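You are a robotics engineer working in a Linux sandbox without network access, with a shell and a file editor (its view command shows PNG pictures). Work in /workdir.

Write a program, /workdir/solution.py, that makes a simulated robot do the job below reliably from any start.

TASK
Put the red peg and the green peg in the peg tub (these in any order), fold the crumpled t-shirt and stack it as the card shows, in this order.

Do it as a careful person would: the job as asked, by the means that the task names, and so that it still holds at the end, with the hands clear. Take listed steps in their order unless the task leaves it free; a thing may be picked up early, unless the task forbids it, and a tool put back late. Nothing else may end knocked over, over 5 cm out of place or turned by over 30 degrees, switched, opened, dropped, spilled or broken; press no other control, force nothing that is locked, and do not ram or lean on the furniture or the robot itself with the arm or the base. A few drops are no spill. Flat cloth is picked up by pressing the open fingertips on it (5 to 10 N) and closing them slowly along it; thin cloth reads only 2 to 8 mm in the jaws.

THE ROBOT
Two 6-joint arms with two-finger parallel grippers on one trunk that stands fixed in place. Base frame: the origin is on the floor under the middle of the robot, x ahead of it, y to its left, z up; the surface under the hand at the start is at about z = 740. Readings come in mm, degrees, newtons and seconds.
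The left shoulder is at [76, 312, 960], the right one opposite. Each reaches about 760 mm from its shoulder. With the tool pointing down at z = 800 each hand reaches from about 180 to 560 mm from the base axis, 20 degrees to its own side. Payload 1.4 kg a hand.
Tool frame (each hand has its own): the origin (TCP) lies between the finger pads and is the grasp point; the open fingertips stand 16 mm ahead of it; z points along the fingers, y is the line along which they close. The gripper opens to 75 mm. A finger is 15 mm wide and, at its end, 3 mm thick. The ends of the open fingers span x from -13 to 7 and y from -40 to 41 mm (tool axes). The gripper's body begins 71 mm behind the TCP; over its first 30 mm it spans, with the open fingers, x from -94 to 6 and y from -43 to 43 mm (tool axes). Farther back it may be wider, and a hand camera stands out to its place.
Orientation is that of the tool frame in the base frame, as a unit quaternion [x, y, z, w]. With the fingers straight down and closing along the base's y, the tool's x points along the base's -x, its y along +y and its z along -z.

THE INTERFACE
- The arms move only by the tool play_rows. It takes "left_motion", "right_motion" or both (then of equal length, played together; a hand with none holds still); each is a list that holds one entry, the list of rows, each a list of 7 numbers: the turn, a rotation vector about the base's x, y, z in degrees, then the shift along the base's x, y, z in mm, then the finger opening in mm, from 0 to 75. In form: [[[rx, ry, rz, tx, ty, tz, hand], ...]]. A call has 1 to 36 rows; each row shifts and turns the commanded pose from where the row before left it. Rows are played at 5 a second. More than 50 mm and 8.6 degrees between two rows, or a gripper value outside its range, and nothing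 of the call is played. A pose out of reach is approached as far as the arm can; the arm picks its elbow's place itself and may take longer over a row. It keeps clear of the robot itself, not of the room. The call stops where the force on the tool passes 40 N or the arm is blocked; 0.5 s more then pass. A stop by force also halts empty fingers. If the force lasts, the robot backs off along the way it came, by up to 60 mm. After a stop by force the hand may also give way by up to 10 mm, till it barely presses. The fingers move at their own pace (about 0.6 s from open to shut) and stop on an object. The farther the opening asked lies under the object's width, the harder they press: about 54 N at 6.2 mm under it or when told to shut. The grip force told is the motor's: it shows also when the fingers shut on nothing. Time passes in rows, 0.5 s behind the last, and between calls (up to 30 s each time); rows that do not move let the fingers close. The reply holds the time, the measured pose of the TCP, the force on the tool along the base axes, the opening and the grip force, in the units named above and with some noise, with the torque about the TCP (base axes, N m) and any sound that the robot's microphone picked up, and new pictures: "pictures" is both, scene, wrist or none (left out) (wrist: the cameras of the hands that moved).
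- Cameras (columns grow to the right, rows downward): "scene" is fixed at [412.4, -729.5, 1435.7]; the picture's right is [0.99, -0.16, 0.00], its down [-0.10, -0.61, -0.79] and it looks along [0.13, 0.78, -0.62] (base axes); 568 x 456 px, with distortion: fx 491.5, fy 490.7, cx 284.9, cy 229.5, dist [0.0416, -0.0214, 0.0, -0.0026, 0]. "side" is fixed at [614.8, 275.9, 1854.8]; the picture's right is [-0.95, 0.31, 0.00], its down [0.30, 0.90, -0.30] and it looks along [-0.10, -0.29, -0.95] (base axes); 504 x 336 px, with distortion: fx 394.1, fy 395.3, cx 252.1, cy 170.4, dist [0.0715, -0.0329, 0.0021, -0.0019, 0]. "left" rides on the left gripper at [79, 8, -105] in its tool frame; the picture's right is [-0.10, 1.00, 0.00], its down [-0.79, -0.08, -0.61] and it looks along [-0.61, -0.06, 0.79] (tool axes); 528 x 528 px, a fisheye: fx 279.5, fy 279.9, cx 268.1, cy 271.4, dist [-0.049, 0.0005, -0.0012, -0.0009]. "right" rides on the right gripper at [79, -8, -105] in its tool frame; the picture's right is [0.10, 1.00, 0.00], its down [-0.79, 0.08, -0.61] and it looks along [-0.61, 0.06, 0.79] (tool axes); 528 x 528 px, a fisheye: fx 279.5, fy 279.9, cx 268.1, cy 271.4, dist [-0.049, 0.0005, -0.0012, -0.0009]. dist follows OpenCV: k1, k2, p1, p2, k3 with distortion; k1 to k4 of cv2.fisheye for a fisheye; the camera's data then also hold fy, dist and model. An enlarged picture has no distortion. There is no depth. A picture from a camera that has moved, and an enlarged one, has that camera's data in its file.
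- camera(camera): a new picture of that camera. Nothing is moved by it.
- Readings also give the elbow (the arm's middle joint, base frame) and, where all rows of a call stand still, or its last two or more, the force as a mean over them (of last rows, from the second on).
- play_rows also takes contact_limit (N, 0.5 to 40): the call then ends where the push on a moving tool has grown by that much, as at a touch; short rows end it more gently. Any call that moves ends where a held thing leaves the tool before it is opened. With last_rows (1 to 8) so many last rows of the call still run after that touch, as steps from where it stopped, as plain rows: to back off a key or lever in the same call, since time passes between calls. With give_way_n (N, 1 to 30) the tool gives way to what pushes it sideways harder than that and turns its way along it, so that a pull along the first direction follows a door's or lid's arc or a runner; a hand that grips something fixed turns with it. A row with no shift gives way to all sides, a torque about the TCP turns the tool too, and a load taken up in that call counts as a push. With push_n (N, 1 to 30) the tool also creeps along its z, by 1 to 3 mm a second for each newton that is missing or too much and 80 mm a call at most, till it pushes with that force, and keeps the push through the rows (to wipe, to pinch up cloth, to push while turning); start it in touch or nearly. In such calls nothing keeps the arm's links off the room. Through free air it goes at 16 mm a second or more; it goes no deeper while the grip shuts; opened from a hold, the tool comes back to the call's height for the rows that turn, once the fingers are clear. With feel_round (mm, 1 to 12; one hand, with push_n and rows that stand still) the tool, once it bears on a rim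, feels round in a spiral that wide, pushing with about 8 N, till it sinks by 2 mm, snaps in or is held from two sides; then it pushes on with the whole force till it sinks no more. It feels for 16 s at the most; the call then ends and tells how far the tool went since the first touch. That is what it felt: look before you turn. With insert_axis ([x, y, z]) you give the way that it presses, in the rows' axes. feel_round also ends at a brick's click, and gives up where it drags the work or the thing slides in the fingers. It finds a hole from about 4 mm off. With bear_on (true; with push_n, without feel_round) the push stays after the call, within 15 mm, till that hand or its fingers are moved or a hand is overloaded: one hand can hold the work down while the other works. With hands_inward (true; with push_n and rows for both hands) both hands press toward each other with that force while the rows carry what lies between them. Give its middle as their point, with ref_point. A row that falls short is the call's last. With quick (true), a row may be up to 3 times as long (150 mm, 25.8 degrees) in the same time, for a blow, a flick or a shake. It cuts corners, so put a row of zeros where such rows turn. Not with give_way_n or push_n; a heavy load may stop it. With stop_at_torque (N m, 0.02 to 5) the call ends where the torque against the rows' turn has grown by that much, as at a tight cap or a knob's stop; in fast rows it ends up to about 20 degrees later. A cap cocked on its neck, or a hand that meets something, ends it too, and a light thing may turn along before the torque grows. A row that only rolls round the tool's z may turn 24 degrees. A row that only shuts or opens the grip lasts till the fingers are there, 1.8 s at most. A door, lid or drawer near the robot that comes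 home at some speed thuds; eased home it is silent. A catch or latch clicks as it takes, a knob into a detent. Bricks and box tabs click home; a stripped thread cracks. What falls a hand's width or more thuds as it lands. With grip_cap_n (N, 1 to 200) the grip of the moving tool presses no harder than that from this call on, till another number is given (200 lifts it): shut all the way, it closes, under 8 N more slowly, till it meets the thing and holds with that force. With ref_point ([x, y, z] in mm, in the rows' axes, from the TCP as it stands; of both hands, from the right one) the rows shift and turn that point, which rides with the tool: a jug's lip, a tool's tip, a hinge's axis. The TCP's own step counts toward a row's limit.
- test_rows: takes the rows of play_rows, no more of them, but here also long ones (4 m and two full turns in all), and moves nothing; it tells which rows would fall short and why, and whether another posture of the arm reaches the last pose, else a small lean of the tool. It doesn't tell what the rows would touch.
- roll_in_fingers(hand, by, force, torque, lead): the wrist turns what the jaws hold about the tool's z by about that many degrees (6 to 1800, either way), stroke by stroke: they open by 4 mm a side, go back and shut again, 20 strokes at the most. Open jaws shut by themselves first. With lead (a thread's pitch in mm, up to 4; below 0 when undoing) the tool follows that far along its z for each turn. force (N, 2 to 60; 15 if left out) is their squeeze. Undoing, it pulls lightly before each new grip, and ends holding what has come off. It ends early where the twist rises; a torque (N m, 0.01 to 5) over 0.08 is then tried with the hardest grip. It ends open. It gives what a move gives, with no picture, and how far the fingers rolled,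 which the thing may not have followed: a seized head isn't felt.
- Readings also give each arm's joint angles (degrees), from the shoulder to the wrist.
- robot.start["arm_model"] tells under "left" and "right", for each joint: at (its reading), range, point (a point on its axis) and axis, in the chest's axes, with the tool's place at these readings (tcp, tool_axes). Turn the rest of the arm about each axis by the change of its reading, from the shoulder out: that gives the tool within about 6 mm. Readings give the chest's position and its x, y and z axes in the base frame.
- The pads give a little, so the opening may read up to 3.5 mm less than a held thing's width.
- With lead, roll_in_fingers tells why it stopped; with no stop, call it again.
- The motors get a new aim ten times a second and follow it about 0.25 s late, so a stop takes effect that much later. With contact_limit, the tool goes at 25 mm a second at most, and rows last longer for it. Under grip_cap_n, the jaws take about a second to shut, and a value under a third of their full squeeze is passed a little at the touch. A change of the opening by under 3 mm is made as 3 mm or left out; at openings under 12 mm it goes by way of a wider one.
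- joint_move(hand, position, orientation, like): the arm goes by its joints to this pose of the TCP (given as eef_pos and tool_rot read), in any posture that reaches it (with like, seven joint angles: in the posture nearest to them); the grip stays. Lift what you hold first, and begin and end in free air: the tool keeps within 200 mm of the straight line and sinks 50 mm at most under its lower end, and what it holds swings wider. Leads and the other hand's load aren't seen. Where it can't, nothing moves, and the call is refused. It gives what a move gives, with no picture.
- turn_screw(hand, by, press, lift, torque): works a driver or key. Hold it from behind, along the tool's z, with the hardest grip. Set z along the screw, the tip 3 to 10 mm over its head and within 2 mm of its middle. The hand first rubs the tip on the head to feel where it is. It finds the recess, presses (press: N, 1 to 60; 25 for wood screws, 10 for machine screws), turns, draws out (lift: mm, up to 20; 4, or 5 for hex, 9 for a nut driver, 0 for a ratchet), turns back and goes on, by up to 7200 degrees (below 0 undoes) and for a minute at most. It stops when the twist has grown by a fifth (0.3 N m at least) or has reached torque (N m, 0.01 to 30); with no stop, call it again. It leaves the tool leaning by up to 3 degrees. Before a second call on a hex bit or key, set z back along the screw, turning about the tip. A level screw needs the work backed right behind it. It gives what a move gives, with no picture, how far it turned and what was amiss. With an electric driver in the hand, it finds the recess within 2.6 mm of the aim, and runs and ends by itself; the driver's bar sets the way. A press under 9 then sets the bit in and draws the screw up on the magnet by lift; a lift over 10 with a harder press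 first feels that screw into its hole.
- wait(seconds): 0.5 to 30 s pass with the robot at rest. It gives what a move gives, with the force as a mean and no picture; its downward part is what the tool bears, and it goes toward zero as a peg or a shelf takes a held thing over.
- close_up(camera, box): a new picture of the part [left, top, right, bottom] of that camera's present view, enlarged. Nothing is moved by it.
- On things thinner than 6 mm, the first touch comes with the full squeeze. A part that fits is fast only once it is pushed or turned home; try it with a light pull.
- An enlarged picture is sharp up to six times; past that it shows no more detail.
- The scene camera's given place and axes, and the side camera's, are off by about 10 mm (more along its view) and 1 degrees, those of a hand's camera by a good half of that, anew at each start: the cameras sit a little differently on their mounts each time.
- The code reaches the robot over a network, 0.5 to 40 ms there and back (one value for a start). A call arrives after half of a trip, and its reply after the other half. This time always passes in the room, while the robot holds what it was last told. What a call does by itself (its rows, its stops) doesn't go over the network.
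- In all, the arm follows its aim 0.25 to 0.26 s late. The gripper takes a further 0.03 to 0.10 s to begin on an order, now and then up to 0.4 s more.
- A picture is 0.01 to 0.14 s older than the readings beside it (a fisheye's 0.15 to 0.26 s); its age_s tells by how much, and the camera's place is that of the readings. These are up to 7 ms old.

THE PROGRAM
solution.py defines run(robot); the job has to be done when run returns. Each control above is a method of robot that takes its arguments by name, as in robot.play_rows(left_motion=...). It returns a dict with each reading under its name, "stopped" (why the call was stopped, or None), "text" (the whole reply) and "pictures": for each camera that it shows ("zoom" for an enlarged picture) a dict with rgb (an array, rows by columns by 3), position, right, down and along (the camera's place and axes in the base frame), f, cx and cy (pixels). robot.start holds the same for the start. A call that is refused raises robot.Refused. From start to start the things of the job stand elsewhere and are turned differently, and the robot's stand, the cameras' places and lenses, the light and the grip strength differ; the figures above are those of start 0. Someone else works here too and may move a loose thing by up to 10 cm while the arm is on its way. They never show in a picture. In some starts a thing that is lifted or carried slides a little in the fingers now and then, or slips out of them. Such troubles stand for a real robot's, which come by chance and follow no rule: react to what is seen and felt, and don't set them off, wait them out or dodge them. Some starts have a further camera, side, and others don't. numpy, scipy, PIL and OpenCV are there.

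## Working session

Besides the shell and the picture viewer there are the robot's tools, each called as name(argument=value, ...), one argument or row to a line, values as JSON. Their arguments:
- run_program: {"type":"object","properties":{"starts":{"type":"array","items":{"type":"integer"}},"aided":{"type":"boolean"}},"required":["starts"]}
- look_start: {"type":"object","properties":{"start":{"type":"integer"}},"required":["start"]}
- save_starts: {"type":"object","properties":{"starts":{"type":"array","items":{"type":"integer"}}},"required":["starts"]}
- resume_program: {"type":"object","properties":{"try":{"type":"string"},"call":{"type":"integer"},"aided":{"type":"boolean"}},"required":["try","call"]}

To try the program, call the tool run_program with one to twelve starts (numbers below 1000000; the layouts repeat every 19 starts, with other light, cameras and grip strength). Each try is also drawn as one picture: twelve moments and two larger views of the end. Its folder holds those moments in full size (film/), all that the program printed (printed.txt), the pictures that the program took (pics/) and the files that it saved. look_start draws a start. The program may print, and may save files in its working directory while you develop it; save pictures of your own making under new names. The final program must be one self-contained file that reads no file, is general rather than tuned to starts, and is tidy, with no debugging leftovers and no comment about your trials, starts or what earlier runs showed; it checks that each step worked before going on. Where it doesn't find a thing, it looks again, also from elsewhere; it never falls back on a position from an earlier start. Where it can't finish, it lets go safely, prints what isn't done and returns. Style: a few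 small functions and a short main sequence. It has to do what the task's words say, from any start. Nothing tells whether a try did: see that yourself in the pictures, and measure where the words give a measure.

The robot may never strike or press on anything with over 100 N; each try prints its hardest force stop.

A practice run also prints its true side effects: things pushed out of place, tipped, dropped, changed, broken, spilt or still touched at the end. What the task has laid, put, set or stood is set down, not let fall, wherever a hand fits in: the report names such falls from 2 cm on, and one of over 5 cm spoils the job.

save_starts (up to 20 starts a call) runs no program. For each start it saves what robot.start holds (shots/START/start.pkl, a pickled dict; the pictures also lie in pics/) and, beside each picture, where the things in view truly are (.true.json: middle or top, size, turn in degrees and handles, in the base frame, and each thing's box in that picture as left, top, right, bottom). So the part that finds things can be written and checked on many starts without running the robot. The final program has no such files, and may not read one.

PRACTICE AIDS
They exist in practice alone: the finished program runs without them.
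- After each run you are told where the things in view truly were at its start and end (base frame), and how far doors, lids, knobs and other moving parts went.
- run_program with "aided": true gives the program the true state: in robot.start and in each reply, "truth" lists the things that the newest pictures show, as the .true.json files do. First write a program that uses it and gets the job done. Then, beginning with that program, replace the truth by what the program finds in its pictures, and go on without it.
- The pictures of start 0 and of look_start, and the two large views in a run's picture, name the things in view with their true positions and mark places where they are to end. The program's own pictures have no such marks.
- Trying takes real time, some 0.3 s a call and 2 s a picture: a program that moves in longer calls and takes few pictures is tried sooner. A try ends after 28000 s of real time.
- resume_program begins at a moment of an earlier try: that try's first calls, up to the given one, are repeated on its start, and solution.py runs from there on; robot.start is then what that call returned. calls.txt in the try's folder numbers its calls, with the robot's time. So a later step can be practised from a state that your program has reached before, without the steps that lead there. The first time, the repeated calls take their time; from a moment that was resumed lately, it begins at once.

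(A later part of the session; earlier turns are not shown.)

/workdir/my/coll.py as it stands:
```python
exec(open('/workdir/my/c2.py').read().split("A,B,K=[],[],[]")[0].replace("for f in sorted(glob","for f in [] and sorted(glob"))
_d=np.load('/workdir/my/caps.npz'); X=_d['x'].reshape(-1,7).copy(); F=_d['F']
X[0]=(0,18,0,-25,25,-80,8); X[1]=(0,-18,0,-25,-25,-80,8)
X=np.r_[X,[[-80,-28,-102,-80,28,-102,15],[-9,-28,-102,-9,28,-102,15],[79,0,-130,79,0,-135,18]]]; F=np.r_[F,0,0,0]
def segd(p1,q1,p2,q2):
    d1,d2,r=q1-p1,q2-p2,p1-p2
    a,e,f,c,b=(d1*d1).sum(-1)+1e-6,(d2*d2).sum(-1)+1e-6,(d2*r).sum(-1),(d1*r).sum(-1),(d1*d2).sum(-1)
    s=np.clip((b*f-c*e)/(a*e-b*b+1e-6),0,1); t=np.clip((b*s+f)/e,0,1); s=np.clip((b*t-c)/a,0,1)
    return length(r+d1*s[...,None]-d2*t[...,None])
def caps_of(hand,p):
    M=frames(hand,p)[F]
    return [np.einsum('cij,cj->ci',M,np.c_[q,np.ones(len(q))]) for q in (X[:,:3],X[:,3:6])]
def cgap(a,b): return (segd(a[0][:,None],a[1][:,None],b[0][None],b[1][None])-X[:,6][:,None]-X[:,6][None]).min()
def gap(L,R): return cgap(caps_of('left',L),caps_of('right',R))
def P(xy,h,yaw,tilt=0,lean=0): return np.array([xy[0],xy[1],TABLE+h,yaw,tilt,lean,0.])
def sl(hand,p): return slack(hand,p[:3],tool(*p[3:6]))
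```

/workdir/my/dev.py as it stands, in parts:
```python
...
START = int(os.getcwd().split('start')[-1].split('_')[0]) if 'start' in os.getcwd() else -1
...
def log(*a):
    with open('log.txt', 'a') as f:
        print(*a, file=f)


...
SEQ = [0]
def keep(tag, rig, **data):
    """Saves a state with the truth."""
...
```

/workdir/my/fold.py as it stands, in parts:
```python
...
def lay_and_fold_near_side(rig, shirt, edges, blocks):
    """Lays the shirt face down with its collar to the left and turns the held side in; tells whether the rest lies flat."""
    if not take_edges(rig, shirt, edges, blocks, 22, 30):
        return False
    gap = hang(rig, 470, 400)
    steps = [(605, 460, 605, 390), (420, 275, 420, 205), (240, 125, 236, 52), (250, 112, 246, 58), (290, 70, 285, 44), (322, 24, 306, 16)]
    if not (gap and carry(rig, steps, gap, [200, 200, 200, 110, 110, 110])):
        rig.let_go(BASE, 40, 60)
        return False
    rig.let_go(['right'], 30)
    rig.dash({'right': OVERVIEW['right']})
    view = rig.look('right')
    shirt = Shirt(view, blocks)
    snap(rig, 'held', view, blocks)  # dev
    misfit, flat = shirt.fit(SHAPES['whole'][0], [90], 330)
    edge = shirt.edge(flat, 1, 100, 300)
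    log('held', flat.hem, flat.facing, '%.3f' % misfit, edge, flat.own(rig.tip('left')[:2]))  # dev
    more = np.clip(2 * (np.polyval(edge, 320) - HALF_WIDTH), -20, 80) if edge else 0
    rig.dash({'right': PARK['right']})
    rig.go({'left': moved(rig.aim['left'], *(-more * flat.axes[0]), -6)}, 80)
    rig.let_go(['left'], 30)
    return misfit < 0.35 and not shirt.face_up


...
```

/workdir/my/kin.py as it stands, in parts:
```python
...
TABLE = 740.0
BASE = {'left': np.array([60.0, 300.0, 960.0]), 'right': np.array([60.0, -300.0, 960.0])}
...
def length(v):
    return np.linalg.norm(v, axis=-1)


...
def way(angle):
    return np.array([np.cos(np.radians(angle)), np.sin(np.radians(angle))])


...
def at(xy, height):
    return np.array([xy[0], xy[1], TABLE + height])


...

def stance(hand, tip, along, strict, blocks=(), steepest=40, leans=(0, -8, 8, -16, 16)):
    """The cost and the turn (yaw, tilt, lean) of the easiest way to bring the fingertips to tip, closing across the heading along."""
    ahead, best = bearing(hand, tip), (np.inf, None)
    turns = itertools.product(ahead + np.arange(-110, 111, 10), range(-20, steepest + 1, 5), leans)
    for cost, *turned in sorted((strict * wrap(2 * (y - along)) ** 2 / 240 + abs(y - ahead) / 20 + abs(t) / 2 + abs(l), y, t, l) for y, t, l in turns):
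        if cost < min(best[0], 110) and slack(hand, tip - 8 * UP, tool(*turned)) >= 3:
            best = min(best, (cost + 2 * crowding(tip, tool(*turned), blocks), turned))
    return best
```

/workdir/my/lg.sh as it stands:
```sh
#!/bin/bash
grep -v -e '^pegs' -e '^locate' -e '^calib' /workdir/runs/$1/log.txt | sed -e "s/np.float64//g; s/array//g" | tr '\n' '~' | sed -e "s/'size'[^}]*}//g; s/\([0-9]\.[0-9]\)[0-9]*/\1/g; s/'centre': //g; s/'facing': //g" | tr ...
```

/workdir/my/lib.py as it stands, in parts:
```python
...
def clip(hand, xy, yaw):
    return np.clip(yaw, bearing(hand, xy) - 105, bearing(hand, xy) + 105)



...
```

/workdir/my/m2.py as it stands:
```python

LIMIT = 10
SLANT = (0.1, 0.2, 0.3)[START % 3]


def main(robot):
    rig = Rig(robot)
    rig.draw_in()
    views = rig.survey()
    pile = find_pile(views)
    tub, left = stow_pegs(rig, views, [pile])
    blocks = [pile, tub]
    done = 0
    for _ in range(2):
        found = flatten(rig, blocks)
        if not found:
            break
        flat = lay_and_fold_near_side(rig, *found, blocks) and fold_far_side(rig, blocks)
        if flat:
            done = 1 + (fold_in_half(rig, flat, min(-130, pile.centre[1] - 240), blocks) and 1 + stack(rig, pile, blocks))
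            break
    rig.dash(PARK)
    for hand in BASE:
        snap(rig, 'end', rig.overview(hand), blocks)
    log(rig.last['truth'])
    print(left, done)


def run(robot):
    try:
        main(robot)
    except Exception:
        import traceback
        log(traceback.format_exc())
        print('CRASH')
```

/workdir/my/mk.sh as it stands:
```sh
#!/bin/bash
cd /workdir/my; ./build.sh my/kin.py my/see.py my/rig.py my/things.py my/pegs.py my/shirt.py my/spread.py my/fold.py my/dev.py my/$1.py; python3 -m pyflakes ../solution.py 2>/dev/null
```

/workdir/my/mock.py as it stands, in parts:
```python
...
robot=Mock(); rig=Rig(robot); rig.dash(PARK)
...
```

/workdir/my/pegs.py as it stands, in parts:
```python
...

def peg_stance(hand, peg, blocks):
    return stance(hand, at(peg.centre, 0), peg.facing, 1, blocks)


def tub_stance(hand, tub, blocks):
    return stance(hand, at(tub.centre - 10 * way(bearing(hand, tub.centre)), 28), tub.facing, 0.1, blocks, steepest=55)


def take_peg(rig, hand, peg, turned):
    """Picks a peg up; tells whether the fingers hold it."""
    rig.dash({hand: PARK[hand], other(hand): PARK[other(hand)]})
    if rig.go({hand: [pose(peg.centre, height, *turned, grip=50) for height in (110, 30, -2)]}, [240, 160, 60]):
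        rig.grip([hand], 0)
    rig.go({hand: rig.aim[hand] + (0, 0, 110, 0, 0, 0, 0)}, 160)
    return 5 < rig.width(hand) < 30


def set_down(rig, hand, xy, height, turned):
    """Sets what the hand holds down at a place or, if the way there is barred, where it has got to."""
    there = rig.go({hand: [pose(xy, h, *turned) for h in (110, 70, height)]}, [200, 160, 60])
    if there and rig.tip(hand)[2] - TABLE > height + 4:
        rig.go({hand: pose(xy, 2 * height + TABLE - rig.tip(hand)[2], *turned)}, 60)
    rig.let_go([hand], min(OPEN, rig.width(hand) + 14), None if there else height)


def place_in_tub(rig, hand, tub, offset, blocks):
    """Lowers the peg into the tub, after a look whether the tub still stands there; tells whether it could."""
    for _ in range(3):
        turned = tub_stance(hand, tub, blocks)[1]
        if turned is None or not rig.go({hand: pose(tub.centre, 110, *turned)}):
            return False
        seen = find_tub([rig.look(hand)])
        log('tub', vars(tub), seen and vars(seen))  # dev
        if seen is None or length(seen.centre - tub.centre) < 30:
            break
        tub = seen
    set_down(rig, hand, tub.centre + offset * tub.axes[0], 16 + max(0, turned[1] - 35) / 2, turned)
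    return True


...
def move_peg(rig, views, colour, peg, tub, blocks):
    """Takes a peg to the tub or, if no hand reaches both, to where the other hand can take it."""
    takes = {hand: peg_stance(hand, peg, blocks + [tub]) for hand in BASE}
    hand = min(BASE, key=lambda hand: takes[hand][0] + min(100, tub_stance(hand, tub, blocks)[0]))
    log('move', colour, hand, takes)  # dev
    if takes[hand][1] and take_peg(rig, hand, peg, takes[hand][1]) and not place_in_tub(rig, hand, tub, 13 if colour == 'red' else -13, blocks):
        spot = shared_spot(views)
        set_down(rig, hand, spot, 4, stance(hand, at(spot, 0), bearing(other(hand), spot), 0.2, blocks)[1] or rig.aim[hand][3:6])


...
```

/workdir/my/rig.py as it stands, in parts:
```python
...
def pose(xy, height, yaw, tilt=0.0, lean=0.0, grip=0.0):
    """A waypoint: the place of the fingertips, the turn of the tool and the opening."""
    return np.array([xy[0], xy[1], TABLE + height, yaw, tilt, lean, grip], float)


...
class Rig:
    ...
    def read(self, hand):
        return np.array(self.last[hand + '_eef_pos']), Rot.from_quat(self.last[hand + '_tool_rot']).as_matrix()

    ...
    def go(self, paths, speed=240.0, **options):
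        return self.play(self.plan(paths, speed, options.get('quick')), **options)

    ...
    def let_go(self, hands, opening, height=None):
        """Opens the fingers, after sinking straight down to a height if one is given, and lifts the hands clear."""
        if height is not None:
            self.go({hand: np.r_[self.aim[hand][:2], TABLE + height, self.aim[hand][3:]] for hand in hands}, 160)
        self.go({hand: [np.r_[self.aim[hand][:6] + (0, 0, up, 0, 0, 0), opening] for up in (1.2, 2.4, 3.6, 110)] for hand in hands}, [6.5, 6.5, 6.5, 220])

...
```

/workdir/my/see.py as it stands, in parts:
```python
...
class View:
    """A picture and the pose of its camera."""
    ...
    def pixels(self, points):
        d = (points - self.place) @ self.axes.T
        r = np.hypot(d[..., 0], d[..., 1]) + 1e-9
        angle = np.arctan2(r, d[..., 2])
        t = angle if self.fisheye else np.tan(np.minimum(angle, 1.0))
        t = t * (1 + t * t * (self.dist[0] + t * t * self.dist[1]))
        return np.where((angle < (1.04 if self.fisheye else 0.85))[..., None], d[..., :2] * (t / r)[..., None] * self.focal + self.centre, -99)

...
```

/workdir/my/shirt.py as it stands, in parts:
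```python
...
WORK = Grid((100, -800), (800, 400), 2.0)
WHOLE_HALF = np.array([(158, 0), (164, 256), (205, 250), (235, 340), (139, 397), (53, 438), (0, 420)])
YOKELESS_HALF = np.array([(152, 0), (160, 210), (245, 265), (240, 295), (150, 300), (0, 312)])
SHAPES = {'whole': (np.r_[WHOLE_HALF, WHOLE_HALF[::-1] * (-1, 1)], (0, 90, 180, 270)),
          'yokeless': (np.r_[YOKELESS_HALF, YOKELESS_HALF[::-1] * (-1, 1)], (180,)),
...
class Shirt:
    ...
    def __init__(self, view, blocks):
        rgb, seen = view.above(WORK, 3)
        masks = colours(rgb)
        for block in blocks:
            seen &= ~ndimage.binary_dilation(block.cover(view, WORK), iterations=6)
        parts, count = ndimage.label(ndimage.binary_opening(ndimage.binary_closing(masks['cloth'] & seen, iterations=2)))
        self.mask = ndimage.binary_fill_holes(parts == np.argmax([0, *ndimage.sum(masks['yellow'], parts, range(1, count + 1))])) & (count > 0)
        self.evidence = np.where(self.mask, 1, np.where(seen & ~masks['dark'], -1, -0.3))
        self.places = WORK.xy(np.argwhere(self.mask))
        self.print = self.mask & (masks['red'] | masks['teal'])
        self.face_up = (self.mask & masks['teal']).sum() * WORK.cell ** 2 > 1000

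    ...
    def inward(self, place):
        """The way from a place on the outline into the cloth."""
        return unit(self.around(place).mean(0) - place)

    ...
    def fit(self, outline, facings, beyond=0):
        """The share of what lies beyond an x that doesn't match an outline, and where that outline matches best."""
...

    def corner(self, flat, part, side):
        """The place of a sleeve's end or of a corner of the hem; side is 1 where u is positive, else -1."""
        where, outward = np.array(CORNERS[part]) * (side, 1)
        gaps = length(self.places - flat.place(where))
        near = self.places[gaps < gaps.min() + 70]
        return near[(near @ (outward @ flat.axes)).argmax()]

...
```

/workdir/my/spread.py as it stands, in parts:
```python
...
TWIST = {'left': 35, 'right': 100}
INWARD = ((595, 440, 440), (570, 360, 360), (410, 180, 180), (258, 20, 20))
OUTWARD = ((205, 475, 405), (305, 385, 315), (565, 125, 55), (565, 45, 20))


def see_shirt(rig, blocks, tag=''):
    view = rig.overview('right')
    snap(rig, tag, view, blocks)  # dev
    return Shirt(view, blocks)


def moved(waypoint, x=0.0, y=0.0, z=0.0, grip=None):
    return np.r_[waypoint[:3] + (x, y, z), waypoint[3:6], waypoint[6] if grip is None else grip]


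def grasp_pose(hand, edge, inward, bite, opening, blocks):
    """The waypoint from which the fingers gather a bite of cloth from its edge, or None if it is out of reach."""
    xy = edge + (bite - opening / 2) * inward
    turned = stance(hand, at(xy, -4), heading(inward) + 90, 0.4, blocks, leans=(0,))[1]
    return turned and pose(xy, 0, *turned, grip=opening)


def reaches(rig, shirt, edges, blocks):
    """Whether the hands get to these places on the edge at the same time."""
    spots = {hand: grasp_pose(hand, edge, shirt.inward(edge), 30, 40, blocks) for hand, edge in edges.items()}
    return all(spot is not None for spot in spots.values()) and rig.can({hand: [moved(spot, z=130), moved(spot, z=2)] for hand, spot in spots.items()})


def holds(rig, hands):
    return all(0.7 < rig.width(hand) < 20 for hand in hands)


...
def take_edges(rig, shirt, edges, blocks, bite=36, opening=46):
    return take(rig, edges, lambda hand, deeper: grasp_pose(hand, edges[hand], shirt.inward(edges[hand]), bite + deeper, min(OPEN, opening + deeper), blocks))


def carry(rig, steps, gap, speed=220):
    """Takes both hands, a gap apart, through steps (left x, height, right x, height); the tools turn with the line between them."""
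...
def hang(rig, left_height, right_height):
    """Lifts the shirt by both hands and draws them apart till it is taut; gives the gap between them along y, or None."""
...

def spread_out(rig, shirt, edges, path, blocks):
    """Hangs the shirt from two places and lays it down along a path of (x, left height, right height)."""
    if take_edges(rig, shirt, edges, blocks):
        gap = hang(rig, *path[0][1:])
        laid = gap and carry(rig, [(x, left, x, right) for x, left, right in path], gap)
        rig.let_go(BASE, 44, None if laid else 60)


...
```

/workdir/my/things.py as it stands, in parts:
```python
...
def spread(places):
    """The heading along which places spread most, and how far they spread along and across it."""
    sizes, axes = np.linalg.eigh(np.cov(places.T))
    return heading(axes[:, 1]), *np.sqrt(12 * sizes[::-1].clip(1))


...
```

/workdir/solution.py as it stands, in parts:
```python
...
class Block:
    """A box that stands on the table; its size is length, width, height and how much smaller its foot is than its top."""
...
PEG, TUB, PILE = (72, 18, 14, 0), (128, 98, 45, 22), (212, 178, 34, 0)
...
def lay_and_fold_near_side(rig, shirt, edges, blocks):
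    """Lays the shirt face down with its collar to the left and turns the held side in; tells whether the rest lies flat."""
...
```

```bash
cd /workdir && cp my/spread.py my/old/spread_031.py && python3 - <<'E'
s=open('my/kin.py').read()
s=s.replace("def stance(hand, tip, along, strict, blocks=(), steepest=40, leans=(0, -8, 8, -16, 16)):","def stance(hand, tip, along, strict, blocks=(), steepest=40, leans=(0, -8, 8, -16, 16), tilt=0):")
s=s.replace("abs(t) / 2 + abs(l), y, t, l)","abs(t - tilt) / 2 + abs(l), y, t, l)")
open('my/kin.py','w').write(s)

s=open('my/pegs.py').read()
s=s.replace('''    if there and rig.tip(hand)[2] - TABLE > height + 4:
        rig.go({hand: pose(xy, 2 * height + TABLE - rig.tip(hand)[2], *turned)}, 60)
''','')
s=s.replace('''def peg_stance(hand, peg, blocks):
    return stance(hand, at(peg.centre, 0), peg.facing, 1, blocks)


''','')
s=s.replace('''def take_peg(''','''def peg_stance(hand, peg, tub, blocks):
    """The cost of taking a peg to the tub, and the turn of the tool that holds it so that it will lie level in there."""
    into_tub, turned = tub_stance(hand, tub, blocks)
    cost, turned = stance(hand, at(peg.centre, 0), peg.facing, 1, blocks + [tub], tilt=min(turned[1], 30) if turned else 0)
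    return cost + min(100, into_tub), turned


def take_peg(''')
s=s.replace('''    for _ in range(3):
        turned = tub_stance''','''    level = rig.aim[hand][4]
    for _ in range(3):
        turned = tub_stance''')
s=s.replace("16 + max(0, turned[1] - 35) / 2, turned)","15 + abs(turned[1] - level) / 2, turned)")
s=s.replace('''peg_stance(hand, peg, blocks + [tub]) for hand in BASE}
    hand = min(BASE, key=lambda hand: takes[hand][0] + min(100, tub_stance(hand, tub, blocks)[0]))''','''peg_stance(hand, peg, tub, blocks) for hand in BASE}
    hand = min(BASE, key=lambda hand: takes[hand][0])''')
open('my/pegs.py','w').write(s)

s=open('my/shirt.py').read()
old=s[s.index("SHAPES = "):s.index("PRINT = ")]
s=s.replace(old,'''DIAGONAL = np.r_[[(130, 255), (215, 290), (205, 340)], WHOLE_HALF[4:], WHOLE_HALF[::-1] * (-1, 1)]
SHAPES = {'whole': (np.r_[WHOLE_HALF, WHOLE_HALF[::-1] * (-1, 1)], (0, 90, 180, 270)),
          'yokeless': (np.r_[YOKELESS_HALF, YOKELESS_HALF[::-1] * (-1, 1)], (180,)),
          'diagonal': (DIAGONAL, (40,)), 'mirrored': (DIAGONAL * (-1, 1), (-40,))}
''')
s=s.replace("(self.mask & masks['teal']).sum() * WORK.cell ** 2 > 1000","(self.mask & masks['red']).sum() * WORK.cell ** 2 > 300")
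s=s.replace('''    def corner(self''','''    def recognise(self):
        """The name of the shape that it lies in (None if it is none of the known ones), and where."""
        misfit, flat, shape = min(((*self.fit(*SHAPES[shape]), shape) for shape in SHAPES), key=lambda fit: fit[0])
        log('fit', shape, round(flat.facing), '%.3f' % misfit, 'up' if self.face_up else 'down')  # dev
        return shape if misfit < (0.15 if shape == 'yokeless' else 0.2) else None, flat

    def corner(self''')
open('my/shirt.py','w').write(s)

s=open('my/spread.py').read()
s=s.replace('''INWARD = ((595, 440, 440), (570, 360, 360), (410, 180, 180), (258, 20, 20))
OUTWARD = ((205, 475, 405), (305, 385, 315), (565, 125, 55), (565, 45, 20))
''','')
s=s[:s.index("def spread_out(")]+'''def spread_out(rig, shirt, edges, blocks):
    """Hangs the shirt from two places and lays it down toward the robot."""
    if take_edges(rig, shirt, edges, blocks):
        gap = hang(rig, 440, 440)
        laid = gap and carry(rig, [(x, height, x, height) for x, height in ((595, 440), (570, 360), (410, 180), (258, 20))], gap)
        rig.let_go(BASE, 44, None if laid else 60)


def string_out(rig, shirt, tips, blocks):
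    """Hangs the shirt from the first of the tips in reach and trails it over the table, so that the corner farthest from it ends up at the right."""
    tip = next((tip for tip in tips if grasp_pose('right', tip, shirt.inward(tip), 42, 60, blocks) is not None), tips[0])
    if take_edges(rig, shirt, {'right': tip}, blocks, 42, 60):
        path = [moved(rig.aim['right'], z=140), pose((340, -420), 540, -15), pose((340, -690), 545, -45), pose((340, -400), 275, -15), pose((340, -115), 22, 30)]
        laid = rig.go({'right': path}) and holds(rig, ['right'])
        rig.let_go(['right'], 50, None if laid else 60)


def flatten(rig, blocks):
    """Spreads the shirt by its ends, then by its sleeves, till it offers its own left sleeve and hem corner; gives it and those places, or None."""
    strung, toward, chance = False, -90, np.random.default_rng(0)
    for _ in range(LIMIT):
        shirt = see_shirt(rig, blocks, 'look')
        shape, flat = shirt.recognise()
        tips = shirt.tips(way(toward))
        edges = {'left': shirt.tips(way(90))[0], 'right': tips[0]}
        if shape:
            side = -1 if shape == 'yokeless' or shirt.face_up else 1
            edges = {'left': shirt.corner(flat, 'sleeve', side),
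                     'right': shirt.corner(flat, 'sleeve', -side) if shape == 'diagonal' else shirt.corner(flat, 'hem', side)}
            tips.insert(0, edges['left'])
        strung = not ((shape or strung and length(edges['left'] - edges['right']) > 420) and reaches(rig, shirt, edges, blocks))
        if strung:
            string_out(rig, shirt, tips, blocks)
        elif shape in ('yokeless', 'whole'):
            return shirt, edges
        else:
            spread_out(rig, shirt, edges, blocks)
        toward = -90 if strung else chance.uniform(-50, 50)
'''
open('my/spread.py','w').write(s)

s=open('my/fold.py').read()
s=s.replace('''    steps = [(605, 460, 605, 390), (420, 275, 420, 205), (240''','''    gap = gap and try_lays(rig, gap)  # dev
    steps = [(605, 460, 605, 345), (420, 275, 420, 175), (240''')
open('my/fold.py','w').write(s)

s=open('my/m2.py').read()
s=s.replace("LIMIT = 10","LIMIT = 7").replace("for _ in range(2):","for _ in range(1):")
s+='''

VARIANTS = {'A': ([(605, 460, 605, 390), (420, 275, 420, 205), (240, 125, 236, 52)], 0, 200),
            'level': ([(605, 460, 605, 450), (420, 275, 420, 240), (240, 125, 236, 52)], 0, 200),
            'low': ([(605, 460, 605, 330), (420, 275, 420, 170), (240, 125, 236, 52)], 0, 200),
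            'slack': ([(605, 460, 605, 390), (420, 275, 420, 205), (240, 125, 236, 52)], -25, 200),
            'slow': ([(605, 460, 605, 390), (420, 275, 420, 205), (240, 125, 236, 52)], 0, 110),
            'out': ([(595, 460, 670, 390), (420, 275, 450, 205), (240, 125, 236, 52)], 0, 200),
            'dip': ([(605, 460, 605, 390), (605, 430, 605, 300), (420, 275, 420, 170), (240, 125, 236, 52)], 0, 200),
            'lead': ([(605, 460, 605, 390), (500, 400, 500, 310), (380, 275, 380, 190), (240, 125, 236, 52)], 0, 200)}


def peek(rig, tag):
    view = View(rig.robot.start['pictures']['scene'])
    uv = view.pixels(np.array([[x, y, z] for x in (200, 640) for y in (-600, -80) for z in (740, 1100 if tag.endswith('hang') else 800)], float))
    box = np.r_[uv.min(0).clip(0), np.minimum(uv.max(0), view.rgb.shape[1::-1])]
    r = rig.robot.close_up(camera='scene', box=[int(b) for b in box])
    rig.last['truth'] = r.get('truth', [])
    keep(tag, rig, picture=r['pictures']['zoom'])


def try_lays(rig, gap):
    names = list(VARIANTS)
    for k in range(4 if SEQ[0] <= 5 else 2 if SEQ[0] == 6 else 0):
        name = names[(START + 2 * k + START // 8 * (k > 0)) % 8]
        steps, less, speed = VARIANTS[name]
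        g = np.sqrt(gap ** 2 + 70 ** 2 - (steps[0][1] - steps[0][3]) ** 2) + less
        if not carry(rig, steps[:1], g):
            return None
        peek(rig, name + '_hang')
        if not carry(rig, steps[1:], min(g, gap), speed):
            return None
        peek(rig, name)
        if not carry(rig, [(420, 470, 420, 400)], gap):
            return None
    return gap - 8
'''
open('my/m3.py','w').write(s)
E
my/mk.sh m3; cat my/mock.py
```

```text
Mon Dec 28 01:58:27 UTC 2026
"""python3 my/mock.py 'expr' view-globs... : dry run of solution.py pieces with saved views"""
import sys,glob,pickle,os
os.makedirs('/tmp/mock_start16',exist_ok=True); os.chdir('/tmp/mock_start16'); os.system('rm -f *')
C={}; exec(open("/workdir/my/coll.py").read(),C)
exec(open('/workdir/solution.py').read())
def view_of(d):
    v=View.__new__(View); vars(v).update(d); return v
files=[f for p in sys.argv[2:] for f in sorted(glob.glob('/workdir/'+p))]
class Mock:
    def __init__(s):
        s.start=pickle.load(open('/workdir/shots/16/start.pkl','rb')); s.r=dict(s.start); s.t=0
    def play_rows(s,left_motion=None,right_motion=None,**k):
        r=s.r=dict(s.r,stopped=None,text=''); n=len((left_motion or right_motion)[0]); worst=99
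        assert not(left_motion and right_motion) or len(left_motion[0])==len(right_motion[0])
        for i in range(n):
            P={}
            for h,m in (('left',left_motion),('right',right_motion)):
                if m:
                    row=np.array(m[0][i]); lim=3 if k.get('quick') else 1
                    assert length(row[:3])<=8.6*lim and length(row[3:6])<=50*lim and 0<=row[6]<=75,(h,row)
                    r[h+'_eef_pos']=np.array(r[h+'_eef_pos'])+row[3:6]; r[h+'_tool_rot']=(Rot.from_rotvec(row[:3],degrees=True)*Rot.from_quat(r[h+'_tool_rot'])).as_quat(); r[h+'_grip_width']=max(row[6],WIDTH)
                R=Rot.from_quat(r[h+'_tool_rot']).as_matrix(); tip=r[h+'_eef_pos']+R@TIP
                if m and slack(h,tip,R)<0: r['text']+=' SLACK %s %d %s %.0f'%(h,i,np.int32(tip),slack(h,tip,R))
                y,t,l=Rot.from_matrix(R@tool(0)).as_euler('ZYX',degrees=True); P[h]=np.r_[tip,y,-t,l,0]
            worst=min(worst,C['gap'](P['left'],P['right']))
        if worst<25: r['text']+=' GAP %.0f'%worst
        s.t+=n/5+.5; r['time_s']=s.t; return r
    def test_rows(s,**k):
        kept,t=dict(s.r),s.t; r=s.play_rows(**k,quick=True); s.r,s.t=kept,t
        return {'text':'fall short' if 'GAP -' in r['text'] else 'ok'}
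    def wait(s,seconds): s.t+=seconds; return s.r
    def camera(s,camera): return {}
WIDTH=3
class Done(Exception): pass
def look(self,hand):
    if not files: raise Done
    d=pickle.load(open(files.pop(0),'rb')); return view_of(d['view'])
Rig.look=look; keep=lambda *a,**k:None
robot=Mock(); rig=Rig(robot); rig.dash(PARK)
blocks=[Block((335,381),3,PILE),Block((601,369),-85,TUB)]
try: exec(sys.argv[1])
except Done: pass
```

```bash
cd /workdir && cat > /tmp/e.py <<'E'
peek=lambda *a:None
blocks=[Block((336,130),3,PILE),Block((607,151),-76,TUB)]
found=flatten(rig,blocks)
for START in (0,1):
    SEQ[0]=5
    lay_and_fold_near_side(rig,*found,blocks)
E
python3 my/mock.py "$(cat /tmp/e.py)" 'runs/031_start3/k0[1-5]*' 'runs/031_start2/k08*' 'runs/031_start2/k08*'; grep -c . /tmp/mock_start16/log.txt; grep "SLACK\|GAP\|^fit\|^can\|^pinch" /tmp/mock_start16/log.txt | sed 's/ e\[[^]]*\] F\[[^]]*\]//g' | cut -c1-200; cat > /tmp/a.py <<'E'
import sys; sys.path.insert(0,'/workdir')
from solution import *
for peg,tub in ((((519.9, 352.9),97),((658,138),80)),(((580,62),90),((692,37),103)),(((409,-86),75),((692,37),103)),(((522,253),140),((608,-25),88)),(((656,147),-7),((588,-114),77)),(((516,502),78),((601,369),95))):
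    p,t=Block(*peg,PEG),Block(*tub,TUB)
    print([(h,peg_stance(h,p,t,[]),tub_stance(h,t,[])[1]) for h in BASE])
E
python3 /tmp/a.py | sed 's/np.float64//g; s/\(\.[0-9]\)[0-9]*/\1/g'
```

```text
140
fit diagonal 36 2.281 down
pinch {'right': array([ 429.9, -322.2,  740. ,   -3.4,    0. ,    0. ,   60. ])}
fit mirrored 9 1.043 down
pinch {'right': array([ 285. , -438.4,  740. ,  -21.6,    0. ,    0. ,   60. ])}
fit mirrored -51 0.923 down
can ok
pinch {'left': array([ 334.7, -108.6,  740. ,  -16.1,    0. ,    0. ,   46. ]), 'right': array([ 287.2, -541.3,  740. ,   13.3,    0. ,    0. ,   46. ])}
fit diagonal 39 0.069 down
can ok
pinch {'left': array([ 249.7, -150.5,  740. ,   32.8,    0. ,    0. ,   46. ]), 'right': array([ 537. , -510.6,  740. , -133.8,    0. ,    0. ,   46. ])}
fit yokeless 179 0.068 down
can ok
pinch {'left': array([ 247.3, -146.9,  740. ,   22.7,   -5. ,    0. ,   30. ]), 'right': array([ 530.8, -268.7,  740. ,  -46.2,    0. ,    0. ,   30. ])}
pinch {'left': array([ 247.3, -146.9,  740. ,   22.7,   -5. ,    0. ,   30. ]), 'right': array([ 530.8, -268.7,  740. ,  -46.2,    0. ,    0. ,   30. ])}
[('left', ((27.3), [(-83.4), 30, 0]), [(-55.1), 35, 0]), ('right', (inf, None), None)]
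[('left', ((32.2), [(-84.5), 35, 0]), [(-32.5), 45, 0]), ('right', ((50.9), [(84.8), 40, -8]), [(38.0), 55, 0])]
[('left', ((29.4), [(-107.8), 30, 0]), [(-32.5), 45, 0]), ('right', ((37.2), [(71.5), 30, 0]), [(38.0), 55, 0])]
[('left', ((23.1), [(-35.8), 30, 0]), [(-50.6), 35, 0]), ('right', ((inf), None), [(56.6), 30, 0])]
[('left', ((27.4), [(-4.3), 30, 0]), [(-58.0), 45, 0]), ('right', ((inf), None), [(59.4), 20, 0])]
[('left', ((9.6), [(83.8), 0, 0]), [(-102.7), 0, 0]), ('right', (inf, None), None)]
```

run_program(
  starts=[0,1,2,3,4,5,6,7,8,10,12,16],
  aided=true,
)

```text
start 0: the program ran to its end; ended at 328 s after 198 calls; force stops 0; side effects: none; picture: runs/032_start0/film.png
truly, at the start (base frame, mm): red peg middle [528.0, 279.0, 747.0], turned -81.0 degrees; peg tub top [612.0, 145.0, 744.0], turned -69.0 degrees; green peg middle [588.0, 2.0, 747.0], turned -97.0 degrees; yellow t-shirt middle [423.0, -103.0, 768.0], its own corners (two of the hem, then the upper outer ends) [[411.0, -158.0, 741.0], [335.0, -71.0, 742.0], [332.0, -78.0, 742.0], [473.0, -118.0, 741.0]], the middle of its top edge [469.0, -44.0, 745.0], 19% lying open; folded yellow t-shirt middle [338.0, 155.0, 771.0], turned -91.0 degrees; folded yellow t-shirt middle [348.0, 145.0, 750.0], turned -93.0 degrees; peg tub middle [612.0, 145.0, 762.0], turned -69.0 degrees
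truly, at the end (base frame, mm): red peg middle [610.0, 161.0, 751.0], turned -44.0 degrees; peg tub top [612.0, 145.0, 744.0], turned -69.0 degrees; green peg middle [615.0, 128.0, 751.0], turned -33.0 degrees; yellow t-shirt middle [296.0, 151.0, 781.0], its own corners (two of the hem, then the upper outer ends) [[411.0, 247.0, 759.0], [382.0, -4.0, 762.0], [328.0, 122.0, 787.0], [273.0, 233.0, 787.0]], the middle of its top edge [394.0, 182.0, 787.0], 39% lying open; folded yellow t-shirt middle [338.0, 155.0, 771.0], turned -91.0 degrees; folded yellow t-shirt middle [348.0, 145.0, 750.0], turned -93.0 degrees
[] 3

start 1: the program ran to its end; ended at 271 s after 161 calls; force stops 0; side effects: none; picture: runs/032_start1/film.png
truly, at the start (base frame, mm): red peg middle [544.0, 384.0, 747.0], turned 161.0 degrees; peg tub top [602.0, 241.0, 744.0], turned -93.0 degrees; green peg middle [524.0, 64.0, 747.0], turned -139.0 degrees; yellow t-shirt middle [431.0, -85.0, 768.0], its own corners (two of the hem, then the upper outer ends) [[399.0, -131.0, 741.0], [363.0, -20.0, 742.0], [358.0, -26.0, 742.0], [472.0, -118.0, 741.0]], the middle of its top edge [497.0, -49.0, 745.0], 19% lying open; folded yellow t-shirt middle [289.0, 263.0, 771.0], turned -81.0 degrees; folded yellow t-shirt middle [303.0, 264.0, 750.0], turned -83.0 degrees
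truly, at the end (base frame, mm): red peg middle [597.0, 252.0, 751.0], turned -73.0 degrees; peg tub top [602.0, 241.0, 744.0], turned -93.0 degrees; green peg middle [598.0, 235.0, 769.0], turned 108.0 degrees; yellow t-shirt middle [374.0, -290.0, 747.0], its own corners (two of the hem, then the upper outer ends) [[472.0, -529.0, 757.0], [324.0, -486.0, 746.0], [317.0, -131.0, 751.0], [467.0, -182.0, 741.0]], the middle of its top edge [366.0, -103.0, 746.0], 70% lying open; folded yellow t-shirt middle [289.0, 263.0, 771.0], turned -81.0 degrees; folded yellow t-shirt middle [303.0, 264.0, 750.0], turned -83.0 degrees; peg tub middle [602.0, 241.0, 762.0], turned -93.0 degrees
[] 0

start 2: the program ran to its end; ended at 295 s after 182 calls; force stops 0; side effects: school tee is still touched; picture: runs/032_start2/film.png
truly, at the start (base frame, mm): red peg middle [480.0, 167.0, 747.0], turned -90.0 degrees; peg tub top [523.0, 34.0, 744.0], turned -121.0 degrees; green peg middle [539.0, 221.0, 747.0], turned -96.0 degrees; yellow t-shirt middle [417.0, -168.0, 768.0], its own corners (two of the hem, then the upper outer ends) [[378.0, -209.0, 741.0], [358.0, -96.0, 742.0], [352.0, -100.0, 742.0], [452.0, -206.0, 741.0]], the middle of its top edge [487.0, -141.0, 745.0], 19% lying open; folded yellow t-shirt middle [280.0, 123.0, 771.0], turned -87.0 degrees; folded yellow t-shirt middle [293.0, 118.0, 750.0], turned -90.0 degrees; peg tub middle [523.0, 34.0, 762.0], turned -121.0 degrees
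truly, at the end (base frame, mm): red peg middle [518.0, 55.0, 751.0], turned -128.0 degrees; peg tub top [520.0, 37.0, 744.0], turned -123.0 degrees; green peg middle [522.0, 20.0, 751.0], turned -133.0 degrees; yellow t-shirt middle [242.0, 143.0, 786.0], its own corners (two of the hem, then the upper outer ends) [[337.0, 218.0, 742.0], [305.0, 15.0, 742.0], [260.0, 52.0, 787.0], [243.0, 200.0, 791.0]], the middle of its top edge [351.0, 179.0, 791.0], 34% lying open; folded yellow t-shirt middle [280.0, 123.0, 771.0], turned -87.0 degrees; folded yellow t-shirt middle [293.0, 118.0, 750.0], turned -90.0 degrees; peg tub middle [520.0, 37.0, 762.0], turned -123.0 degrees
[] 2

start 3: the program ran to its end; ended at 246 s after 157 calls; force stops 0; side effects: none; picture: runs/032_start3/film.png
truly, at the start (base frame, mm): red peg middle [661.0, 269.0, 747.0], turned 1.0 degrees; peg tub top [607.0, 151.0, 744.0], turned -76.0 degrees; green peg middle [460.0, -35.0, 747.0], turned -133.0 degrees; yellow t-shirt middle [430.0, -224.0, 768.0], its own corners (two of the hem, then the upper outer ends) [[395.0, -268.0, 741.0], [365.0, -157.0, 742.0], [359.0, -162.0, 742.0], [469.0, -259.0, 741.0]], the middle of its top edge [497.0, -191.0, 745.0], 19% lying open; folded yellow t-shirt middle [336.0, 130.0, 771.0], turned -87.0 degrees; folded yellow t-shirt middle [349.0, 125.0, 750.0], turned -89.0 degrees
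truly, at the end (base frame, mm): red peg middle [606.0, 162.0, 751.0], turned -54.0 degrees; peg tub top [607.0, 149.0, 744.0], turned -76.0 degrees; green peg middle [615.0, 136.0, 766.0], turned -58.0 degrees; yellow t-shirt middle [340.0, -306.0, 752.0], its own corners (two of the hem, then the upper outer ends) [[440.0, -529.0, 748.0], [338.0, -494.0, 746.0], [275.0, -135.0, 753.0], [390.0, -233.0, 782.0]], the middle of its top edge [386.0, -142.0, 742.0], 47% lying open; folded yellow t-shirt middle [336.0, 130.0, 771.0], turned -87.0 degrees; folded yellow t-shirt middle [349.0, 125.0, 750.0], turned -89.0 degrees
[] 1

start 4: the program ran to its end; ended at 283 s after 175 calls; force stops 0; side effects: none; picture: runs/032_start4/film.png
truly, at the start (base frame, mm): red peg middle [512.0, 42.0, 747.0], turned -105.0 degrees; peg tub top [638.0, 106.0, 744.0], turned -98.0 degrees; green peg middle [422.0, 256.0, 747.0], turned -151.0 degrees; yellow t-shirt middle [508.0, -284.0, 768.0], its own corners (two of the hem, then the upper outer ends) [[485.0, -335.0, 741.0], [429.0, -234.0, 742.0], [425.0, -240.0, 742.0], [555.0, -308.0, 741.0]], the middle of its top edge [566.0, -236.0, 745.0], 19% lying open; folded yellow t-shirt middle [330.0, 106.0, 771.0], turned -91.0 degrees; folded yellow t-shirt middle [340.0, 96.0, 750.0], turned -94.0 degrees
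truly, at the end (base frame, mm): red peg middle [647.0, 114.0, 751.0], turned -78.0 degrees; peg tub top [636.0, 106.0, 744.0], turned -98.0 degrees; green peg middle [632.0, 87.0, 754.0], turned -86.0 degrees; yellow t-shirt middle [310.0, 123.0, 786.0], its own corners (two of the hem, then the upper outer ends) [[416.0, 198.0, 758.0], [375.0, -10.0, 747.0], [340.0, 55.0, 787.0], [310.0, 230.0, 741.0]], the middle of its top edge [420.0, 164.0, 791.0], 36% lying open; folded yellow t-shirt middle [330.0, 106.0, 771.0], turned -91.0 degrees; folded yellow t-shirt middle [340.0, 96.0, 750.0], turned -94.0 degrees
[] 3

start 5: the program ran to its end; ended at 263 s after 166 calls; force stops 0; side effects: none; picture: runs/032_start5/film.png
truly, at the start (base frame, mm): red peg middle [478.0, 160.0, 747.0], turned -53.0 degrees; peg tub top [659.0, 115.0, 744.0], turned -81.0 degrees; green peg middle [555.0, -94.0, 747.0], turned 26.0 degrees; yellow t-shirt middle [395.0, -221.0, 768.0], its own corners (two of the hem, then the upper outer ends) [[379.0, -275.0, 741.0], [310.0, -182.0, 742.0], [306.0, -189.0, 742.0], [444.0, -239.0, 741.0]], the middle of its top edge [445.0, -165.0, 745.0], 19% lying open; folded yellow t-shirt middle [283.0, 70.0, 771.0], turned -85.0 degrees; folded yellow t-shirt middle [296.0, 66.0, 750.0], turned -88.0 degrees
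truly, at the end (base frame, mm): red peg middle [671.0, 130.0, 751.0], turned -53.0 degrees; peg tub top [659.0, 115.0, 744.0], turned -81.0 degrees; green peg middle [665.0, 100.0, 751.0], turned -49.0 degrees; yellow t-shirt middle [459.0, -256.0, 770.0], its own corners (two of the hem, then the upper outer ends) [[428.0, -302.0, 741.0], [525.0, -260.0, 741.0], [566.0, -243.0, 749.0], [494.0, -200.0, 746.0]], the middle of its top edge [469.0, -165.0, 777.0], 19% lying open; folded yellow t-shirt middle [283.0, 70.0, 771.0], turned -85.0 degrees; folded yellow t-shirt middle [296.0, 66.0, 750.0], turned -88.0 degrees
[] 1

start 6: the program ran to its end; ended at 220 s after 141 calls; force stops 1, the hardest at 40 N; side effects: none; picture: runs/032_start6/film.png
truly, at the start (base frame, mm): red peg middle [491.0, 198.0, 747.0], turned -164.0 degrees; peg tub top [558.0, 88.0, 744.0], turned -90.0 degrees; green peg middle [468.0, -95.0, 747.0], turned -135.0 degrees; yellow t-shirt middle [350.0, -276.0, 768.0], its own corners (two of the hem, then the upper outer ends) [[327.0, -327.0, 741.0], [270.0, -227.0, 742.0], [266.0, -233.0, 742.0], [396.0, -300.0, 741.0]], the middle of its top edge [406.0, -227.0, 745.0], 19% lying open; folded yellow t-shirt middle [287.0, 130.0, 771.0], turned -89.0 degrees; folded yellow t-shirt middle [298.0, 123.0, 750.0], turned -91.0 degrees; peg tub middle [558.0, 88.0, 762.0], turned -90.0 degrees
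truly, at the end (base frame, mm): red peg middle [540.0, 107.0, 751.0], turned -112.0 degrees; peg tub top [558.0, 88.0, 744.0], turned -90.0 degrees; green peg middle [549.0, 71.0, 751.0], turned -102.0 degrees; yellow t-shirt middle [436.0, -373.0, 750.0], its own corners (two of the hem, then the upper outer ends) [[542.0, -589.0, 747.0], [279.0, -552.0, 744.0], [267.0, -279.0, 759.0], [483.0, -329.0, 748.0]], the middle of its top edge [507.0, -215.0, 742.0], 73% lying open; folded yellow t-shirt middle [287.0, 130.0, 771.0], turned -89.0 degrees; folded yellow t-shirt middle [298.0, 123.0, 750.0], turned -91.0 degrees; peg tub middle [558.0, 88.0, 762.0], turned -90.0 degrees
[] 0

start 7: the program ran to its end; ended at 242 s after 154 calls; force stops 0; side effects: none; picture: runs/032_start7/film.png
truly, at the start (base frame, mm): red peg middle [656.0, 147.0, 747.0], turned -7.0 degrees; peg tub top [588.0, -114.0, 744.0], turned -103.0 degrees; green peg middle [392.0, -62.0, 747.0], turned -124.0 degrees; yellow t-shirt middle [483.0, -253.0, 768.0], its own corners (two of the hem, then the upper outer ends) [[471.0, -308.0, 741.0], [395.0, -222.0, 742.0], [392.0, -229.0, 742.0], [533.0, -267.0, 741.0]], the middle of its top edge [528.0, -193.0, 745.0], 19% lying open; peg tub middle [588.0, -114.0, 762.0], turned -103.0 degrees; folded yellow t-shirt middle [339.0, 109.0, 771.0], turned -86.0 degrees; folded yellow t-shirt middle [352.0, 104.0, 750.0], turned -89.0 degrees
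truly, at the end (base frame, mm): red peg middle [586.0, -95.0, 751.0], turned -55.0 degrees; peg tub top [588.0, -113.0, 744.0], turned -102.0 degrees; green peg middle [578.0, -133.0, 751.0], turned 108.0 degrees; yellow t-shirt middle [393.0, -244.0, 752.0], its own corners (two of the hem, then the upper outer ends) [[319.0, -442.0, 746.0], [523.0, -433.0, 750.0], [525.0, -171.0, 741.0], [308.0, -157.0, 790.0]], the middle of its top edge [418.0, -168.0, 742.0], 59% lying open; folded yellow t-shirt middle [339.0, 109.0, 771.0], turned -86.0 degrees; folded yellow t-shirt middle [352.0, 104.0, 750.0], turned -89.0 degrees
[] 0

start 8: the program ran to its end; ended at 286 s after 180 calls; force stops 0; side effects: none; picture: runs/032_start8/film.png
truly, at the start (base frame, mm): red peg middle [514.0, 354.0, 747.0], turned -82.0 degrees; peg tub top [655.0, 145.0, 744.0], turned -97.0 degrees; green peg middle [534.0, 137.0, 747.0], turned -96.0 degrees; yellow t-shirt middle [383.0, -155.0, 768.0], its own corners (two of the hem, then the upper outer ends) [[352.0, -201.0, 741.0], [315.0, -92.0, 742.0], [309.0, -97.0, 742.0], [424.0, -187.0, 741.0]], the middle of its top edge [449.0, -118.0, 745.0], 19% lying open; folded yellow t-shirt middle [285.0, 207.0, 771.0], turned -95.0 degrees; folded yellow t-shirt middle [295.0, 194.0, 750.0], turned -97.0 degrees
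truly, at the end (base frame, mm): red peg middle [663.0, 155.0, 751.0], turned -51.0 degrees; peg tub top [655.0, 145.0, 744.0], turned -97.0 degrees; green peg middle [657.0, 127.0, 751.0], turned -52.0 degrees; yellow t-shirt middle [257.0, 188.0, 774.0], its own corners (two of the hem, then the upper outer ends) [[404.0, 217.0, 773.0], [327.0, 31.0, 764.0], [308.0, 108.0, 784.0], [179.0, 341.0, 772.0]], the middle of its top edge [332.0, 244.0, 788.0], 46% lying open; folded yellow t-shirt middle [285.0, 207.0, 771.0], turned -95.0 degrees; folded yellow t-shirt middle [295.0, 194.0, 750.0], turned -97.0 degrees
[] 2

start 10: the program ran to its end; ended at 270 s after 168 calls; force stops 0; side effects: none; picture: runs/032_start10/film.png
truly, at the start (base frame, mm): red peg middle [519.0, 255.0, 747.0], turned 139.0 degrees; peg tub top [606.0, -23.0, 744.0], turned -90.0 degrees; green peg middle [508.0, 20.0, 747.0], turned -102.0 degrees; yellow t-shirt middle [498.0, -250.0, 768.0], its own corners (two of the hem, then the upper outer ends) [[475.0, -301.0, 741.0], [420.0, -199.0, 742.0], [415.0, -206.0, 742.0], [544.0, -275.0, 741.0]], the middle of its top edge [556.0, -202.0, 745.0], 19% lying open; folded yellow t-shirt middle [336.0, 64.0, 771.0], turned -90.0 degrees; folded yellow t-shirt middle [347.0, 55.0, 750.0], turned -92.0 degrees; peg tub middle [606.0, -23.0, 762.0], turned -90.0 degrees
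truly, at the end (base frame, mm): red peg middle [608.0, -10.0, 751.0], turned 127.0 degrees; peg tub top [606.0, -23.0, 744.0], turned -90.0 degrees; green peg middle [606.0, -45.0, 762.0], turned -132.0 degrees; yellow t-shirt middle [313.0, 69.0, 783.0], its own corners (two of the hem, then the upper outer ends) [[399.0, 110.0, 786.0], [327.0, -77.0, 746.0], [375.0, -54.0, 746.0], [359.0, 132.0, 799.0]], the middle of its top edge [443.0, 137.0, 783.0], 43% lying open; folded yellow t-shirt middle [336.0, 64.0, 771.0], turned -90.0 degrees; folded yellow t-shirt middle [347.0, 55.0, 750.0], turned -92.0 degrees
[] 3

start 12: the program ran to its end; ended at 274 s after 169 calls; force stops 0; side effects: none; picture: runs/032_start12/film.png
truly, at the start (base frame, mm): red peg middle [578.0, 63.0, 747.0], turned 88.0 degrees; peg tub top [690.0, 37.0, 744.0], turned -78.0 degrees; green peg middle [407.0, -87.0, 747.0], turned -104.0 degrees; yellow t-shirt middle [485.0, -233.0, 768.0], its own corners (two of the hem, then the upper outer ends) [[442.0, -269.0, 741.0], [435.0, -154.0, 742.0], [428.0, -157.0, 742.0], [516.0, -274.0, 741.0]], the middle of its top edge [558.0, -213.0, 745.0], 19% lying open; folded yellow t-shirt middle [330.0, 93.0, 771.0], turned -86.0 degrees; folded yellow t-shirt middle [344.0, 88.0, 750.0], turned -88.0 degrees
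truly, at the end (base frame, mm): red peg middle [693.0, 43.0, 751.0], turned 156.0 degrees; peg tub top [690.0, 36.0, 744.0], turned -78.0 degrees; green peg middle [692.0, 13.0, 751.0], turned -32.0 degrees; yellow t-shirt middle [289.0, 103.0, 778.0], its own corners (two of the hem, then the upper outer ends) [[393.0, 185.0, 751.0], [340.0, -50.0, 752.0], [345.0, 20.0, 788.0], [238.0, 233.0, 745.0]], the middle of its top edge [399.0, 164.0, 785.0], 41% lying open; folded yellow t-shirt middle [330.0, 93.0, 771.0], turned -86.0 degrees; folded yellow t-shirt middle [344.0, 88.0, 750.0], turned -88.0 degrees
[] 3

start 16: the program ran to its end; ended at 249 s after 144 calls; force stops 0; side effects: none; picture: runs/032_start16/film.png
truly, at the start (base frame, mm): red peg middle [516.0, 502.0, 747.0], turned -102.0 degrees; peg tub top [601.0, 369.0, 744.0], turned -85.0 degrees; green peg middle [550.0, 220.0, 747.0], turned -38.0 degrees; yellow t-shirt middle [496.0, 47.0, 768.0], its own corners (two of the hem, then the upper outer ends) [[495.0, -10.0, 741.0], [404.0, 62.0, 742.0], [402.0, 55.0, 742.0], [548.0, 42.0, 741.0]], the middle of its top edge [531.0, 113.0, 745.0], 19% lying open; folded yellow t-shirt middle [335.0, 381.0, 771.0], turned -87.0 degrees; folded yellow t-shirt middle [348.0, 375.0, 750.0], turned -89.0 degrees
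truly, at the end (base frame, mm): red peg middle [609.0, 380.0, 751.0], turned -64.0 degrees; peg tub top [601.0, 369.0, 744.0], turned -85.0 degrees; green peg middle [601.0, 351.0, 751.0], turned 114.0 degrees; yellow t-shirt middle [343.0, -331.0, 757.0], its own corners (two of the hem, then the upper outer ends) [[322.0, -321.0, 753.0], [345.0, -376.0, 772.0], [346.0, -553.0, 741.0], [349.0, -115.0, 746.0]], the middle of its top edge [432.0, -341.0, 742.0], 37% lying open; folded yellow t-shirt middle [335.0, 381.0, 771.0], turned -87.0 degrees; folded yellow t-shirt middle [348.0, 375.0, 750.0], turned -89.0 degrees; peg tub middle [601.0, 369.0, 762.0], turned -85.0 degrees
[] 0
```

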